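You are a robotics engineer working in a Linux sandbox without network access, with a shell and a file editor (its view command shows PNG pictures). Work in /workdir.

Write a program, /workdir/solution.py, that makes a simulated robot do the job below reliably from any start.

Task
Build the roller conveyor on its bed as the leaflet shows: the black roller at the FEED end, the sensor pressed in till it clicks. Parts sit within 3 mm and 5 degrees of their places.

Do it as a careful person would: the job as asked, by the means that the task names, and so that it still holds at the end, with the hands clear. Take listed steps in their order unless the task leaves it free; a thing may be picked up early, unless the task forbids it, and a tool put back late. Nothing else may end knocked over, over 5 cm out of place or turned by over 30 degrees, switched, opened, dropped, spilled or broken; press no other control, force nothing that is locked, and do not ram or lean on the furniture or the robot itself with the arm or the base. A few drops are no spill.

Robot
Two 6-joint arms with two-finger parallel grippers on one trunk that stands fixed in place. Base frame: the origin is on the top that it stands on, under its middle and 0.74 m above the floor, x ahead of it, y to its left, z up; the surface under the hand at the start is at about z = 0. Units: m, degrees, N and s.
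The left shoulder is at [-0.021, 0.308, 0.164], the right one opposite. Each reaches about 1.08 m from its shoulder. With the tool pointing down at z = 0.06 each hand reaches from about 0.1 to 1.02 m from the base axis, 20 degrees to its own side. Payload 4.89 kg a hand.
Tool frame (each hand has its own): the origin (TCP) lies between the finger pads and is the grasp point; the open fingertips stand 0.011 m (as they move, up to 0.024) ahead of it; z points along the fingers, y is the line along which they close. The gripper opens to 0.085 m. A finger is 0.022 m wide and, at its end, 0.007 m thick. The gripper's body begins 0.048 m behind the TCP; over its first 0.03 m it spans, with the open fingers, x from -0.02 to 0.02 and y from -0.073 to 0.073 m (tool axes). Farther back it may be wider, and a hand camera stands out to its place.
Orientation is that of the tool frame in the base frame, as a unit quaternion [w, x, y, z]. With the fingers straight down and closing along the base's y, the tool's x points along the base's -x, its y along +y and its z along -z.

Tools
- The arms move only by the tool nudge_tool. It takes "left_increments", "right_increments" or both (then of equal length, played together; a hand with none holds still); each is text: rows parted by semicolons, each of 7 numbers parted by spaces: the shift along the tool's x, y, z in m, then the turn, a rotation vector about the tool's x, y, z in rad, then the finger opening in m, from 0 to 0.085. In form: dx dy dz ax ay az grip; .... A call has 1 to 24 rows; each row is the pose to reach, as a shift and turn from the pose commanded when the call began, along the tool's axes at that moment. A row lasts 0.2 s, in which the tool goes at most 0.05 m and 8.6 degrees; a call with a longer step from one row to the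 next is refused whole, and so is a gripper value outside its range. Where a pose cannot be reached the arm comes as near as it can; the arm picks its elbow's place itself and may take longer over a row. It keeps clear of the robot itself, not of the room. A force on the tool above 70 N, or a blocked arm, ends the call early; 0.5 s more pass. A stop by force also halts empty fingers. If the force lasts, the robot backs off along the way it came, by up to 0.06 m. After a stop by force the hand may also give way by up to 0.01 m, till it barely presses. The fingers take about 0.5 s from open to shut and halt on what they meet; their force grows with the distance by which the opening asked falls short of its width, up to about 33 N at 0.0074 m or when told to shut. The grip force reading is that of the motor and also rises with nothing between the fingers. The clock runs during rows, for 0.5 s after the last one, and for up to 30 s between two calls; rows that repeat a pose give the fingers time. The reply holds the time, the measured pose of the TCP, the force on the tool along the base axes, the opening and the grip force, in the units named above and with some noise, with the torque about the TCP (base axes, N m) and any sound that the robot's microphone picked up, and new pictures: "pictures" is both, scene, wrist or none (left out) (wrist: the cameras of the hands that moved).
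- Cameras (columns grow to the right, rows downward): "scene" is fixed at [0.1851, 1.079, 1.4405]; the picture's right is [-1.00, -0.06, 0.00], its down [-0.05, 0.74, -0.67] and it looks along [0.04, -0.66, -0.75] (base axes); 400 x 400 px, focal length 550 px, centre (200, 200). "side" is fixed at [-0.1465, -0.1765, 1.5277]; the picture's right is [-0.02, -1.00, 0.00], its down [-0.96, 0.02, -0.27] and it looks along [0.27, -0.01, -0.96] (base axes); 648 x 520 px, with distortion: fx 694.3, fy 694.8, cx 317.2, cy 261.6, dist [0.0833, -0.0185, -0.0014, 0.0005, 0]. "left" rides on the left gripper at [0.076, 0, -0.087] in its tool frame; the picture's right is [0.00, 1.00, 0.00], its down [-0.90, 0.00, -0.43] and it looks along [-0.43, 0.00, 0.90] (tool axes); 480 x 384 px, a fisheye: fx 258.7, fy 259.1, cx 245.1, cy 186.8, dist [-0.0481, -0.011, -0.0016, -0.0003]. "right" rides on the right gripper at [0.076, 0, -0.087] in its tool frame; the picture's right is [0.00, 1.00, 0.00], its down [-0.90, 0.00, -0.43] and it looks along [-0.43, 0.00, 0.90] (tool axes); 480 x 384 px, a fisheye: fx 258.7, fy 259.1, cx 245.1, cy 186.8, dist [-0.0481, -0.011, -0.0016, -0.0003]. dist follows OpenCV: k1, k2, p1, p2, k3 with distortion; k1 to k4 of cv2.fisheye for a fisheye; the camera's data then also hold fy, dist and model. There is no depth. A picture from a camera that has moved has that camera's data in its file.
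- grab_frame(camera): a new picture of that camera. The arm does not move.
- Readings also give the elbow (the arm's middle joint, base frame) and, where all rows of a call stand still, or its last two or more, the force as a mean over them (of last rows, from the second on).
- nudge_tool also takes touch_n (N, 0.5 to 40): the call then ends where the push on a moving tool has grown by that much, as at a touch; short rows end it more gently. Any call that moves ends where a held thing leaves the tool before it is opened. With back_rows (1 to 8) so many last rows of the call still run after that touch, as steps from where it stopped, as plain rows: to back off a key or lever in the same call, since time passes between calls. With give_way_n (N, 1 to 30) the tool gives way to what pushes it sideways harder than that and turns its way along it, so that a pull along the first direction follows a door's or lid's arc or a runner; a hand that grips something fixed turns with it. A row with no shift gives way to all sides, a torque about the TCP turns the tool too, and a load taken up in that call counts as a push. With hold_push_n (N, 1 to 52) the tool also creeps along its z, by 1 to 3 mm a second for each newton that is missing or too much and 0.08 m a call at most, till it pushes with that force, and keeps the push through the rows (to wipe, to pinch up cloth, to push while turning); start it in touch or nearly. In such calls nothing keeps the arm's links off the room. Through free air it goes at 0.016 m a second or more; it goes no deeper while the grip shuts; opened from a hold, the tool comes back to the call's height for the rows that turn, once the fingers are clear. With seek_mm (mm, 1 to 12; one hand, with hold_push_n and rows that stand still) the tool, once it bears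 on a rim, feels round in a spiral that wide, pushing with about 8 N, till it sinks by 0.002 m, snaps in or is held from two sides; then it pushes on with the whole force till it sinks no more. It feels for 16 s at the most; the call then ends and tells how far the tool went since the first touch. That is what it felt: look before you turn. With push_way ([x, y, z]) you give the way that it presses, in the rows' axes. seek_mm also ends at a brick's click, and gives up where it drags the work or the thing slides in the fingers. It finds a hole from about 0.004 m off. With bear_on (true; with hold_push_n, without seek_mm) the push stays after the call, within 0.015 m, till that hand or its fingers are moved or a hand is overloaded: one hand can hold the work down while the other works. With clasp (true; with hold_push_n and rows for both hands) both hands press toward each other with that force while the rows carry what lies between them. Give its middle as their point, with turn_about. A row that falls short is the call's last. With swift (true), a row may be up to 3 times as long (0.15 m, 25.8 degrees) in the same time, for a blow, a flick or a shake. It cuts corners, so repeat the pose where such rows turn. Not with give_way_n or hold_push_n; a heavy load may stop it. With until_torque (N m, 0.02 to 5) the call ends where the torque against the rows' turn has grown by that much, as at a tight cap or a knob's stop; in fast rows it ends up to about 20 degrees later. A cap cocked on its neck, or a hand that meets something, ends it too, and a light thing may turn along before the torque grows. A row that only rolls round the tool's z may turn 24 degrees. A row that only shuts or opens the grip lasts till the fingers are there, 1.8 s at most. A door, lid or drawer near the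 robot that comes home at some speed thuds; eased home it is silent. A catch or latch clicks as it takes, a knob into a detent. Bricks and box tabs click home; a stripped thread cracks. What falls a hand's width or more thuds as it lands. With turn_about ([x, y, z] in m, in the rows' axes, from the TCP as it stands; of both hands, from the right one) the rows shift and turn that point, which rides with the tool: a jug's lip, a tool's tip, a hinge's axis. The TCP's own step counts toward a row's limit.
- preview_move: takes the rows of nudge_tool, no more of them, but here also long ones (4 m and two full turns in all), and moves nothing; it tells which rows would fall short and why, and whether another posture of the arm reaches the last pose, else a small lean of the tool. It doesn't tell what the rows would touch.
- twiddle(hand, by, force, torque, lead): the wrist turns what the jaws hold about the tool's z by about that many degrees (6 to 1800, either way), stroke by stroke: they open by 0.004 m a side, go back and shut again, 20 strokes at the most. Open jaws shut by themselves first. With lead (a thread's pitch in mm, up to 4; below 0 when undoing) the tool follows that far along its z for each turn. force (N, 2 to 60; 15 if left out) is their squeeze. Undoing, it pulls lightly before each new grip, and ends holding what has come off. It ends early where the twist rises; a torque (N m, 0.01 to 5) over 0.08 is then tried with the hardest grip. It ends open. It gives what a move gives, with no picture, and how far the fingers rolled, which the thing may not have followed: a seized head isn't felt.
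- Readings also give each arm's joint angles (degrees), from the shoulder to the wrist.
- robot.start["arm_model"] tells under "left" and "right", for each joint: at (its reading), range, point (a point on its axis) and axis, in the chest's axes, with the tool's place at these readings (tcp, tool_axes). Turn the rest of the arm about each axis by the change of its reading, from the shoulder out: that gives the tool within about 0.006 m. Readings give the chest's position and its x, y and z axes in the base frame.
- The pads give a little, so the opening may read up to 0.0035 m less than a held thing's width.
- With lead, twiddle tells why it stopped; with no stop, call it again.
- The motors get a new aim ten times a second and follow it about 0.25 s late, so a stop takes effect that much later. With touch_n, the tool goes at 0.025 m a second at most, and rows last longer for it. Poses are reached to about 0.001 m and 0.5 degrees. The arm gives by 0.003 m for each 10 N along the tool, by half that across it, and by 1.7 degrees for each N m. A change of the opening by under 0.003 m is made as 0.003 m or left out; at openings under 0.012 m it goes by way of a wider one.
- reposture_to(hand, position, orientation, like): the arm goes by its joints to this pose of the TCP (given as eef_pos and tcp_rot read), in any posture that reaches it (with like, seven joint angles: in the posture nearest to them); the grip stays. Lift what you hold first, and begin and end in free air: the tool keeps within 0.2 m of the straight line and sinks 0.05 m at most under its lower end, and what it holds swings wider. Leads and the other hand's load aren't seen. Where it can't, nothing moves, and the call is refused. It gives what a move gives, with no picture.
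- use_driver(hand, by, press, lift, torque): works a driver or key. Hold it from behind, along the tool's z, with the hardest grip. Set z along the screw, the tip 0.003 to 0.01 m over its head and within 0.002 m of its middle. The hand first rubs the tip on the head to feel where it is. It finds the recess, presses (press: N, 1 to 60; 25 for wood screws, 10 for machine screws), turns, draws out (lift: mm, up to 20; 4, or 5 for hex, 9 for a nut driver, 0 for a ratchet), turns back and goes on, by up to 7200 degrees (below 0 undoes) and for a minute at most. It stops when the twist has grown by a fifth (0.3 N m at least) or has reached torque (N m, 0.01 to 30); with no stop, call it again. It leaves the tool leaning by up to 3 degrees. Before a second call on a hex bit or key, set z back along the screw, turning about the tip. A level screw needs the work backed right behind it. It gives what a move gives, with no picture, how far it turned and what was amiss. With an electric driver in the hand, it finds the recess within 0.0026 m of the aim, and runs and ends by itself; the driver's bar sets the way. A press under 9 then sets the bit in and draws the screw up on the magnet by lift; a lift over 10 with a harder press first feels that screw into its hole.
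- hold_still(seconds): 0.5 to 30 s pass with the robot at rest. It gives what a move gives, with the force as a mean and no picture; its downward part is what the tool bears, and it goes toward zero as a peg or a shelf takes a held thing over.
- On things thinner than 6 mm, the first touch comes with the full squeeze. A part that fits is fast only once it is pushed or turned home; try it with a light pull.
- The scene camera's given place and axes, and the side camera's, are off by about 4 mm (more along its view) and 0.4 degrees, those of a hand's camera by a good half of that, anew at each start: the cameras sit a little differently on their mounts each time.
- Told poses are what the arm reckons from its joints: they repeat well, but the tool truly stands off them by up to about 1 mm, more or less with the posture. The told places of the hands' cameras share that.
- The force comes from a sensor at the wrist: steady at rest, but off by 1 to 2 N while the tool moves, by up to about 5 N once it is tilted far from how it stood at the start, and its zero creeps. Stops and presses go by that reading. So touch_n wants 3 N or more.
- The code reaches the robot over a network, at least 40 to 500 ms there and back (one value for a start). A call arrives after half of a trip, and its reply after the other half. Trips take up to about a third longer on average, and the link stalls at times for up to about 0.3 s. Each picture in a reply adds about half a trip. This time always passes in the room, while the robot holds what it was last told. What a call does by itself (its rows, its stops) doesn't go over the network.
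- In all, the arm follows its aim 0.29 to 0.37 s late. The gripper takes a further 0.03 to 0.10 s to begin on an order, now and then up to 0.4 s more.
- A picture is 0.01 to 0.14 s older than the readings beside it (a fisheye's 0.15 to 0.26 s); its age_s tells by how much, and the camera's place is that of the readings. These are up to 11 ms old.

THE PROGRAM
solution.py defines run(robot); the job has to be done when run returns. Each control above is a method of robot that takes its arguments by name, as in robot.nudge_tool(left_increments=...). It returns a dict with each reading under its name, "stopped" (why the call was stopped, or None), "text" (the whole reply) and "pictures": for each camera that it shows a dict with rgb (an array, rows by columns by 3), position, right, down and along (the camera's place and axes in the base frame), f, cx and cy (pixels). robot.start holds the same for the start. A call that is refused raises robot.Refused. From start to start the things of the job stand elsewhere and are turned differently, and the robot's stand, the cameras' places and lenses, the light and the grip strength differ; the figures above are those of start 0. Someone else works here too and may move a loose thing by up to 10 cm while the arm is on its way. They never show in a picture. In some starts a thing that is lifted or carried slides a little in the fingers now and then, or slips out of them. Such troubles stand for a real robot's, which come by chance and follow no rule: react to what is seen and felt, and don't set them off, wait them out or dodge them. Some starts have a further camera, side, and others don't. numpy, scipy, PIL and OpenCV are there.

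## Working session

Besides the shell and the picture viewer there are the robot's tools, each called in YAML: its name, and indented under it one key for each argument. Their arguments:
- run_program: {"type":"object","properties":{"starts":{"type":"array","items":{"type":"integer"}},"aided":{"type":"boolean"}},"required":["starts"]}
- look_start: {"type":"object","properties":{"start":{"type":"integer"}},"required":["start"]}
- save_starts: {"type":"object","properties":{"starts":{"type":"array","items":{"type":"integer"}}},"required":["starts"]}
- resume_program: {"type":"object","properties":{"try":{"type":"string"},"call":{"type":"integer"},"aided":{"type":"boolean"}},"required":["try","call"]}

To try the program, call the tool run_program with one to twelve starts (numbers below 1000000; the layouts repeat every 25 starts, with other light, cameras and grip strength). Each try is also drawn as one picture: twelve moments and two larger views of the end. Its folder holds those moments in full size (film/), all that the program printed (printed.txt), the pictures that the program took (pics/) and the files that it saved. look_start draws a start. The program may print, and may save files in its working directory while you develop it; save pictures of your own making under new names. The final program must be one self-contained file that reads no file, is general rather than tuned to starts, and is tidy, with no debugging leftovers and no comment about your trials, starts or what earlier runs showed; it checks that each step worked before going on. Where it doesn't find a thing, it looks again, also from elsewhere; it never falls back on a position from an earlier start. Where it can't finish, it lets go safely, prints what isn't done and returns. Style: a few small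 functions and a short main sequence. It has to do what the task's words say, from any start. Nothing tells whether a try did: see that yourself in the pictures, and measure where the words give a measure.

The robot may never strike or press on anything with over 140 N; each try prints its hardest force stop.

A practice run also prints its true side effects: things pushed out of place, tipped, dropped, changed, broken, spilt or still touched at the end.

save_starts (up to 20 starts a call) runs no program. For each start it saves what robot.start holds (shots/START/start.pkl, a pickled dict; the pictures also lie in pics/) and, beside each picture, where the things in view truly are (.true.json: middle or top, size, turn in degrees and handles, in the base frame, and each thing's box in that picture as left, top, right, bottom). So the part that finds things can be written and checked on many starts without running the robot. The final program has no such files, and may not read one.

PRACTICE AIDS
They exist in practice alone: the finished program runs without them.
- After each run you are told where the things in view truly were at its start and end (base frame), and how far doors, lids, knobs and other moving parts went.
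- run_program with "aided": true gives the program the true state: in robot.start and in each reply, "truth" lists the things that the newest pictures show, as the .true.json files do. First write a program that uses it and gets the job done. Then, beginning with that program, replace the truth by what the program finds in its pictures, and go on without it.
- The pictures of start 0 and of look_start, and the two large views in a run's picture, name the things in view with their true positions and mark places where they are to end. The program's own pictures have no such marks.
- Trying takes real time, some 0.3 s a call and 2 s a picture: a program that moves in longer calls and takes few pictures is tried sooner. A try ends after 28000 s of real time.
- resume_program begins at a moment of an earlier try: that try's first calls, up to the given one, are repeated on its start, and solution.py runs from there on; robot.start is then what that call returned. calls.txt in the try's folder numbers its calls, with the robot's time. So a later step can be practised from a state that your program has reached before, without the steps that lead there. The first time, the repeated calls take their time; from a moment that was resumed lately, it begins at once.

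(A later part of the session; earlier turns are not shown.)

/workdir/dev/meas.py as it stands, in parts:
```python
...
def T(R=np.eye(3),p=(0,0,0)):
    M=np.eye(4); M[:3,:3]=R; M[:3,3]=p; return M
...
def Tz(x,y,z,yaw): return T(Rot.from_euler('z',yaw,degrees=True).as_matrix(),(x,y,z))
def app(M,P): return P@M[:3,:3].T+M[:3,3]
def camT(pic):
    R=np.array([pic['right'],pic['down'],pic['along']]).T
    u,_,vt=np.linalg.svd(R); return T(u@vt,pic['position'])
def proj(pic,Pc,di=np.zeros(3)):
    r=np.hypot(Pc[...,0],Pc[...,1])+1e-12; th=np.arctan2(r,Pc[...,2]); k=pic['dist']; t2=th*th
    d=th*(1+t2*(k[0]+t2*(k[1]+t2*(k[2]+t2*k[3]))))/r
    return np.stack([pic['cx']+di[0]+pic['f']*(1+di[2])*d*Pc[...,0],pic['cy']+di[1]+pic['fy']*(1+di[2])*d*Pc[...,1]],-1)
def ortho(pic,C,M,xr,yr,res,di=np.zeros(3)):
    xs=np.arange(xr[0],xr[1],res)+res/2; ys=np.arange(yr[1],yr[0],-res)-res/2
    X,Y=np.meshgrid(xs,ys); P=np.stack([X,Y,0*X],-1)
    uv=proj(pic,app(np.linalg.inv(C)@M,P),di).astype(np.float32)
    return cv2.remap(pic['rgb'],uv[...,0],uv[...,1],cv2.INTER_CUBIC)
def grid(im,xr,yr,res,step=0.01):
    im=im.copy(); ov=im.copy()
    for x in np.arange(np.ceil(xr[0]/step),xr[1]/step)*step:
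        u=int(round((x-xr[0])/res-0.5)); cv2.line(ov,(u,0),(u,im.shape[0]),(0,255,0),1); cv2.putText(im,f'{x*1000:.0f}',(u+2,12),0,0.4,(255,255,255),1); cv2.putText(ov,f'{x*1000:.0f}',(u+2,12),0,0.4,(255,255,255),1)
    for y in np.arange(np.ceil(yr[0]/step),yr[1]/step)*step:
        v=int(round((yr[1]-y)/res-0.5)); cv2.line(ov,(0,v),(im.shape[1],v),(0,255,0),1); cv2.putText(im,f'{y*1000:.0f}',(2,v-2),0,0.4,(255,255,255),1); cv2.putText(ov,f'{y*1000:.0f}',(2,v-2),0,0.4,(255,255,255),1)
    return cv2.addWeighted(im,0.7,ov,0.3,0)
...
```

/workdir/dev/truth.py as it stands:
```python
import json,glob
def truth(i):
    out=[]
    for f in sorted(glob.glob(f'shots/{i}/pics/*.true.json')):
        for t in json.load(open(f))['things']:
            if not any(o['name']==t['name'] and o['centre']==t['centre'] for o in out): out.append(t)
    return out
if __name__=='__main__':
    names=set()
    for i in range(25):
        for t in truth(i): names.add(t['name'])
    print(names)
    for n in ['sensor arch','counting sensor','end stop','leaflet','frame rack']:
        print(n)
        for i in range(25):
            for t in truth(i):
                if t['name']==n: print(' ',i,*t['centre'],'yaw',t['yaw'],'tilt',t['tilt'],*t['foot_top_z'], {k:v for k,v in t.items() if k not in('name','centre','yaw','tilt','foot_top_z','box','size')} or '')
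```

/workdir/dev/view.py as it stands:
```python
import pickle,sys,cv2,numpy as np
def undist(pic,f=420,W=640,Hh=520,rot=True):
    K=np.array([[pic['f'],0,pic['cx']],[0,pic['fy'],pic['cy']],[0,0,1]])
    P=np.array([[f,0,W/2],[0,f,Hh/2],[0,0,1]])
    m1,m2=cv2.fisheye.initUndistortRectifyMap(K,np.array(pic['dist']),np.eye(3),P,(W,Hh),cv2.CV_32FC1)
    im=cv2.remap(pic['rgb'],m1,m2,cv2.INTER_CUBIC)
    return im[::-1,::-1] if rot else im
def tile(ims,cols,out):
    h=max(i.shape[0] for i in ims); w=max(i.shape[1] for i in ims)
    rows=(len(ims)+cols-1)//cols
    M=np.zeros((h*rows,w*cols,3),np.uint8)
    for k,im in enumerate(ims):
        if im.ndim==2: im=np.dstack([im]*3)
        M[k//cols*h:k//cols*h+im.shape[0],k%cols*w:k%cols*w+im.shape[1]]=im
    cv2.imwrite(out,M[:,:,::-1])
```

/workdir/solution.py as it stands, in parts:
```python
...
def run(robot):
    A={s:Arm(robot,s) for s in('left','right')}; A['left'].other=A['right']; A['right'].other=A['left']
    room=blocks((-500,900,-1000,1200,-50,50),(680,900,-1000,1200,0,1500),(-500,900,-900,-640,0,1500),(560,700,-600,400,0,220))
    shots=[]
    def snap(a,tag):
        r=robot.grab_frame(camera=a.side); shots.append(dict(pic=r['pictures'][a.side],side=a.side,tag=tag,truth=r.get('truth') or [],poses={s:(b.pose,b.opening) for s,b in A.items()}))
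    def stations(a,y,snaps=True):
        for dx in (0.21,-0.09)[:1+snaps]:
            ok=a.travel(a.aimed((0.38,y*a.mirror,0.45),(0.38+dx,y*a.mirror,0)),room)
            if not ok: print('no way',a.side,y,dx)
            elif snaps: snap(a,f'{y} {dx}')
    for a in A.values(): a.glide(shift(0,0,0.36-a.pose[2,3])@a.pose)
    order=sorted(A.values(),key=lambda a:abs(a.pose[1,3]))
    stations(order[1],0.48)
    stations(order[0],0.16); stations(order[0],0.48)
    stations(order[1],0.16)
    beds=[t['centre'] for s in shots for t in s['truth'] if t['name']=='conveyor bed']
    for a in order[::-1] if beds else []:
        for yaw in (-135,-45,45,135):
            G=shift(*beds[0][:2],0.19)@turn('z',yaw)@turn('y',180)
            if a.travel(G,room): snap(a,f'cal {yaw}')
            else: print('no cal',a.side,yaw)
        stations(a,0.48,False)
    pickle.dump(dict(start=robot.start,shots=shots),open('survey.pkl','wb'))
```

```bash
cd /workdir; python -c "
import sys; sys.path[:0]=['dev']
from truth import truth
for t in truth(13): print(t)
import pickle
d=pickle.load(open('runs/009_start0/survey.pkl','rb'))
print([ (s['side'],s['tag']) for s in d['shots']])
print({k:v for k,v in d['shots'][0]['pic'].items() if k!='rgb'})
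print({k:{kk:vv for kk,vv in v.items() if kk!='rgb'} for k,v in d['start']['pictures'].items()})
print(d['start'].keys())
"; ls runs/009_start0 runs/009_start0/film; cat runs/009_start0/calls.txt | head -20
```

```text
{'name': 'side frame', 'centre': [0.413, -0.363, 0.039], 'size': [0.256, 0.01, 0.062], 'yaw': -103.0, 'tilt': 0, 'foot_top_z': [0.008, 0.07], 'box': [-8, 56, 13, 81]}
{'name': 'guide rail', 'centre': [0.293, -0.386, 0.008], 'size': [0.252, 0.012, 0.016], 'yaw': 81.0, 'tilt': 0, 'foot_top_z': [0.0, 0.016]}
{'name': 'side frame', 'centre': [0.466, -0.375, 0.039], 'size': [0.256, 0.01, 0.062], 'yaw': -103.0, 'tilt': 0, 'foot_top_z': [0.008, 0.07], 'box': [-14, 74, 10, 104]}
{'name': 'guide rail', 'centre': [0.162, -0.249, 0.008], 'size': [0.252, 0.012, 0.016], 'yaw': 89.0, 'tilt': 0, 'foot_top_z': [0.0, 0.016]}
{'name': 'drive roller', 'centre': [0.228, 0.255, 0.018], 'size': [0.024, 0.09, 0.024], 'yaw': -74.0, 'tilt': 3, 'foot_top_z': [0.005, 0.031], 'box': [205, -82, 226, -70]}
{'name': 'roller', 'centre': [0.239, 0.216, 0.018], 'size': [0.024, 0.09, 0.024], 'yaw': -74.0, 'tilt': 3, 'foot_top_z': [0.005, 0.031], 'box': [177, -80, 206, -62]}
{'name': 'roller', 'centre': [0.25, 0.178, 0.018], 'size': [0.024, 0.09, 0.024], 'yaw': -74.0, 'tilt': 3, 'foot_top_z': [0.005, 0.031], 'box': [150, -78, 188, -52]}
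{'name': 'roller', 'centre': [0.418, 0.49, 0.012], 'size': [0.024, 0.09, 0.024], 'yaw': 56.0, 'tilt': 0, 'foot_top_z': [0.0, 0.024], 'box': [331, -21, 383, 29]}
{'name': 'roller', 'centre': [0.206, 0.332, 0.018], 'size': [0.024, 0.09, 0.024], 'yaw': -74.0, 'tilt': 3, 'foot_top_z': [0.005, 0.031], 'box': [257, -82, 271, -78]}
{'name': 'roller', 'centre': [0.217, 0.293, 0.018], 'size': [0.024, 0.09, 0.024], 'yaw': -74.0, 'tilt': 3, 'foot_top_z': [0.005, 0.031], 'box': [231, -82, 248, -75]}
{'name': 'sensor arch', 'centre': [0.563, 0.278, 0.058], 'size': [0.032, 0.146, 0.116], 'yaw': 15.0, 'tilt': 0, 'foot_top_z': [0.0, 0.116], 'box': [156, 47, 285, 105]}
{'name': 'end stop', 'centre': [0.452, 0.091, 0.044], 'size': [0.012, 0.056, 0.072], 'yaw': 30.0, 'tilt': 0, 'foot_top_z': [0.008, 0.08], 'box': [77, -1, 132, 45]}
{'name': 'counting sensor', 'centre': [0.444, 0.179, 0.012], 'size': [0.024, 0.024, 0.03], 'yaw': -95.0, 'tilt': 90, 'foot_top_z': [0.0, 0.024], 'box': [148, -1, 178, 21]}
{'name': 'leaflet', 'centre': [0.635, -0.086, 0.133], 'size': [0.42, 0.193, 0.265], 'yaw': -89.0, 'tilt': 0, 'foot_top_z': [0.0, 0.265], 'box': [-22, 62, 154, 253]}
{'name': 'frame rack', 'centre': [0.44, -0.369, 0.009], 'size': [0.23, 0.1, 0.018], 'yaw': -103.0, 'tilt': 0, 'foot_top_z': [0.0, 0.018], 'box': [-15, 41, 26, 110]}
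{'name': 'arch stand', 'centre': [0.41, 0.315, 0.009], 'size': [0.07, 0.176, 0.018], 'yaw': 0.0, 'tilt': 0, 'foot_top_z': [0.0, 0.018], 'box': [188, -27, 312, 10]}
[('right', '0.48 0.21'), ('right', '0.48 -0.09'), ('left', '0.16 0.21'), ('left', '0.16 -0.09'), ('left', '0.48 0.21'), ('left', '0.48 -0.09'), ('right', '0.16 0.21'), ('right', '0.16 -0.09'), ('right', 'cal -135'), ('right', 'cal -45'), ('right', 'cal 45'), ('right', 'cal 135'), ('left', 'cal -135'), ('left', 'cal -45'), ('left', 'cal 45')]
{'position': array([ 0.3802, -0.4798,  0.4503]), 'right': array([ 3.0e-04,  1.0e+00, -1.9e-03]), 'down': array([9.056e-01, 5.000e-04, 4.243e-01]), 'along': array([ 0.4243, -0.0019, -0.9056]), 'f': 258.7, 'cx': 245.1, 'cy': 186.8, 'fy': 259.1, 'dist': array([-0.0481, -0.011 , -0.0016, -0.0003]), 'model': 'fisheye', 'age_s': 0.187}
{'scene': {'position': array([0.1851, 1.079 , 1.4405]), 'right': array([-0.9979, -0.0644,  0.    ]), 'down': array([-0.0481,  0.7448, -0.6656]), 'along': array([ 0.0429, -0.6642, -0.7463]), 'f': 549.5, 'cx': 200.0, 'cy': 200.0, 'age_s': 0.099}, 'right': {'position': array([ 0.3323, -0.5417,  0.4033]), 'right': array([-8.e-04,  1.e+00, -7.e-04]), 'down': array([0.9029, 0.0011, 0.4299]), 'along': array([ 4.299e-01, -3.000e-04, -9.029e-01]), 'f': 258.7, 'cx': 245.1, 'cy': 186.8, 'fy': 259.1, 'dist': array([-0.0481, -0.011 , -0.0016, -0.0003]), 'model': 'fisheye', 'age_s': 0.201}, 'left': {'position': array([ 0.3968, -0.0461,  0.3528]), 'right': array([-3.e-04,  1.e+00, -1.e-03]), 'down': array([9.034e-01, 7.000e-04, 4.289e-01]), 'along': array([ 4.289e-01, -7.000e-04, -9.034e-01]), 'f': 258.7, 'cx': 245.1, 'cy': 186.8, 'fy': 259.1, 'dist': array([-0.0481, -0.011 , -0.0016, -0.0003]), 'model': 'fisheye', 'age_s': 0.208}, 'side': {'position': array([-0.1465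, -0.1765,  1.5277]), 'right': array([-0.0207, -0.9998,  0.    ]), 'down': array([-0.9624,  0.0199, -0.2709]), 'along': array([ 0.2709, -0.0056, -0.9626]), 'f': 694.3, 'cx': 317.2, 'cy': 261.6, 'fy': 694.8, 'dist': array([ 0.0833, -0.0185, -0.0014,  0.0005,  0.    ]), 'model': 'radial', 'age_s': 0.089}}
dict_keys(['stopped', 'text', 'time_s', 'left_eef_pos', 'left_tcp_rot', 'left_ft_force', 'left_wrist_torque', 'left_grip_width', 'left_finger_force', 'left_joint angles', 'left_elbow', 'right_eef_pos', 'right_tcp_rot', 'right_ft_force', 'right_wrist_torque', 'right_grip_width', 'right_finger_force', 'right_joint angles', 'right_elbow', 'chest position', 'chest axes', 'truth', 'pictures', 'arm_model'])
runs/009_start0:
calls.txt
film
film.png
pics
printed.txt
solution.py
survey.pkl

runs/009_start0/film:
00_0s.png
01_6s.png
02_12s.png
03_18s.png
04_24s.png
05_32s.png
06_41s.png
07_50s.png
08_57s.png
09_66s.png
10_73s.png
11_73s.png
1 2.4 s nudge_tool
2 4.4 s nudge_tool
3 4.5 s preview_move
4 6.4 s nudge_tool
5 6.5 s grab_frame
6 6.6 s preview_move
7 9.1 s nudge_tool
8 9.1 s grab_frame
9 9.2 s preview_move
10 11.9 s nudge_tool
11 11.9 s grab_frame
12 12.1 s preview_move
13 14.5 s nudge_tool
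14 14.6 s grab_frame
15 14.7 s preview_move
16 18.0 s nudge_tool
17 18.1 s grab_frame
18 18.2 s preview_move
19 20.7 s nudge_tool
20 20.7 s grab_frame
```

```bash
cd /workdir; cat > dev/show_survey.py <<'E'
import sys,pickle; sys.path[:0]=['dev']
from view import *
i=sys.argv[1]
d=pickle.load(open(f'runs/009_start{i}/survey.pkl','rb'))
ims=[s['pic']['rgb'][::-1,::-1] for s in d['shots']][:12]
tile(ims,4,'dev/v.png')
E
python dev/show_survey.py 0
```

```text
(no output)
```

View /workdir/dev/v.png

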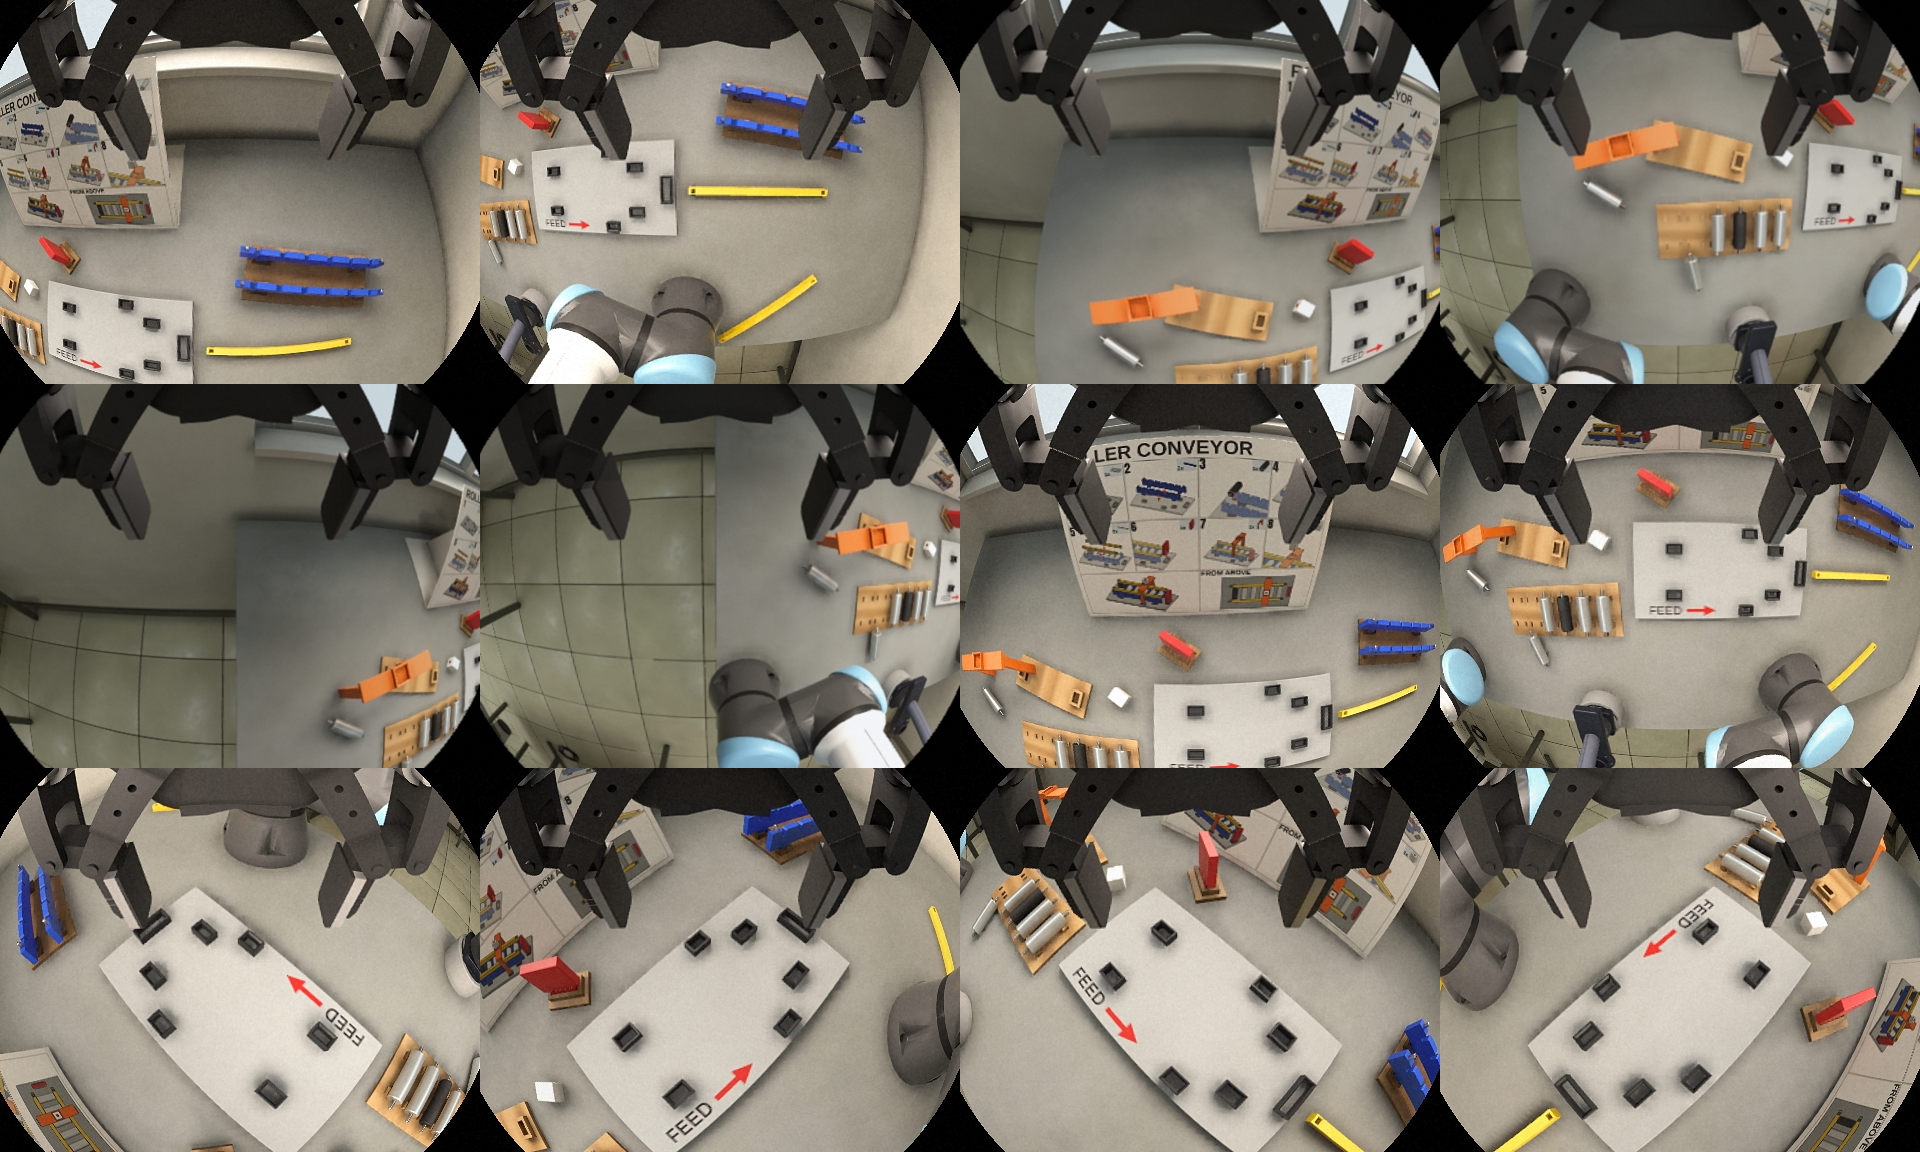

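```bash
cd /workdir; cat > dev/m7.py <<'E'
import sys,pickle; sys.path[:0]=['dev','src']
from meas import *; from view import tile; from truth import truth
ims=[]
for i in (0,6,14,17):
    d=pickle.load(open(f'runs/009_start{i}/survey.pkl','rb'))
    L=[t for s in d['shots'] for t in s['truth'] if t['name']=='leaflet'][0]
    B=[t for s in d['shots'] for t in s['truth'] if t['name']=='conveyor bed'][0]
    print(i,L['centre'],L['yaw'],B['centre'],B['yaw'])
    s=min([s for s in d['shots'] if s['tag'].endswith('0.21')],key=lambda s:abs(s['pic']['position'][1]-L['centre'][1]))
    M=Tz(L['centre'][0],L['centre'][1],0,L['yaw'])@T(p=(0,-0.096,0))@T(Rot.from_euler('x',62,degrees=True).as_matrix())
    im=ortho(s['pic'],camT(s['pic']),M,(-.24,.24),(-.03,.33),0.0006)
    ims.append(grid(im,(-.24,.24),(-.03,.33),0.0006,0.05))
tile(ims,2,'dev/v.png')
for i in range(25):
    t={x['name']:x for x in truth(i)}
    if 'leaflet' in t and 'conveyor bed' in t: print(i,np.round(np.subtract(t['leaflet']['centre'],t['conveyor bed']['centre']),3),t['leaflet']['yaw'],t['conveyor bed']['yaw'])
E
python dev/m7.py
```

```text
0 [0.618, -0.165, 0.133] -88.0 [0.31, -0.25, 0.012] -90.0
6 [0.613, -0.13, 0.133] -92.0 [0.31, -0.05, 0.012] -90.0
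14 [0.615, 0.17, 0.133] -92.0 [0.31, 0.05, 0.012] -90.0
17 [0.604, 0.024, 0.133] -91.0 [0.31, 0.05, 0.012] -90.0
12 [0.32  0.01  0.121] -88.0 -90.0
14 [0.305 0.12  0.121] -92.0 -90.0
19 [ 0.306 -0.112  0.121] -94.0 -90.0
```

View /workdir/dev/v.png

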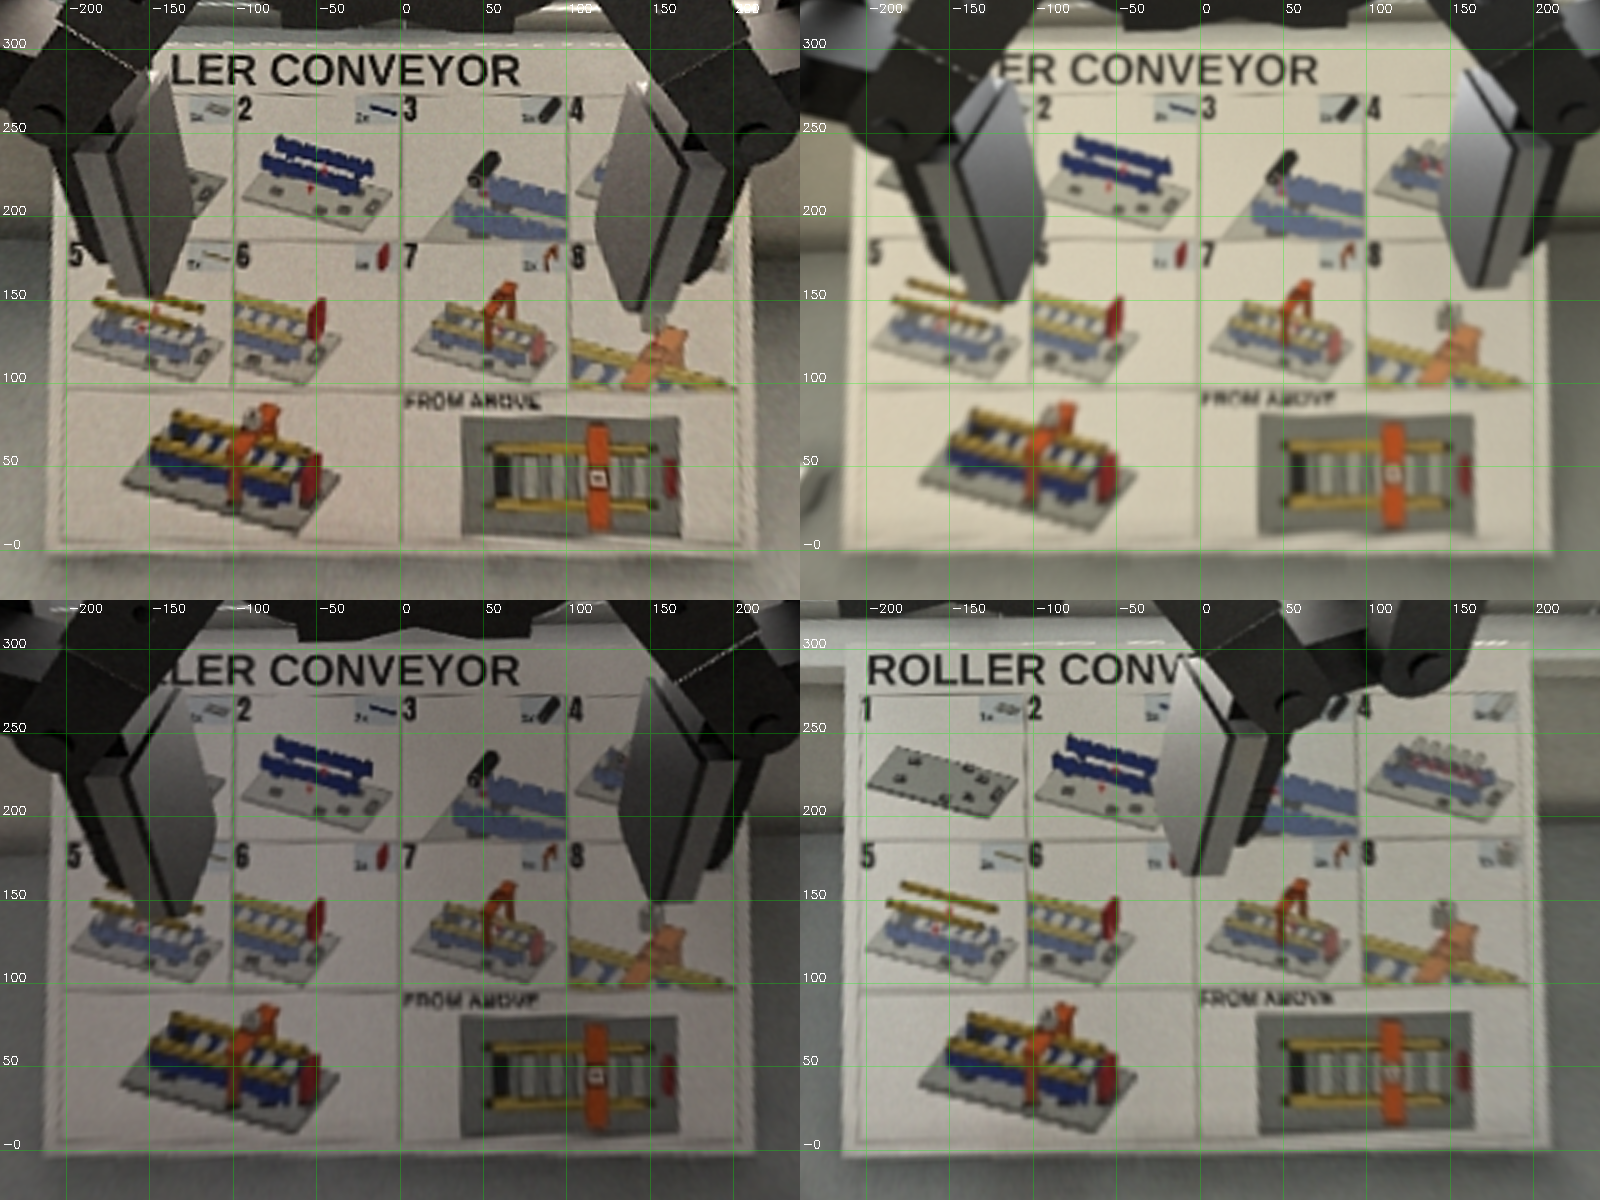

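```bash
cd /workdir; cat > dev/m8.py <<'E'
import sys,pickle; sys.path[:0]=['dev','src']
from meas import *; from view import tile; from truth import truth
C=[]
for i in (0,1,3,6,8,14,15,16,17,21):
    d=pickle.load(open(f'runs/009_start{i}/survey.pkl','rb'))
    L=[t for s in d['shots'] for t in s['truth'] if t['name']=='end stop'][0]
    M=Tz(L['centre'][0],L['centre'][1],L['foot_top_z'][0],L['yaw'])
    for s in d['shots']:
        e=app(np.linalg.inv(M),s['pic']['position']); sg=np.sign(e[0])
        F=M@T(np.array([[0,0,1],[1,0,0],[0,1,0]]),(sg*0.006,0,0))
        uv=proj(s['pic'],app(np.linalg.inv(camT(s['pic']))@M,np.array([0,0,0.03])))
        if 60<uv[0]<420 and 40<uv[1]<215: C.append((abs(e[0])/np.linalg.norm(e)**2,s['pic'],F))
C.sort(key=lambda c:-c[0])
tile([grid(ortho(p,camT(p),F,(-.05,.05),(-.02,.09),0.00025),(-.05,.05),(-.02,.09),0.00025) for _,p,F in C[:8]],4,'dev/v.png')
E
python dev/m8.py
```

```text
(no output)
```

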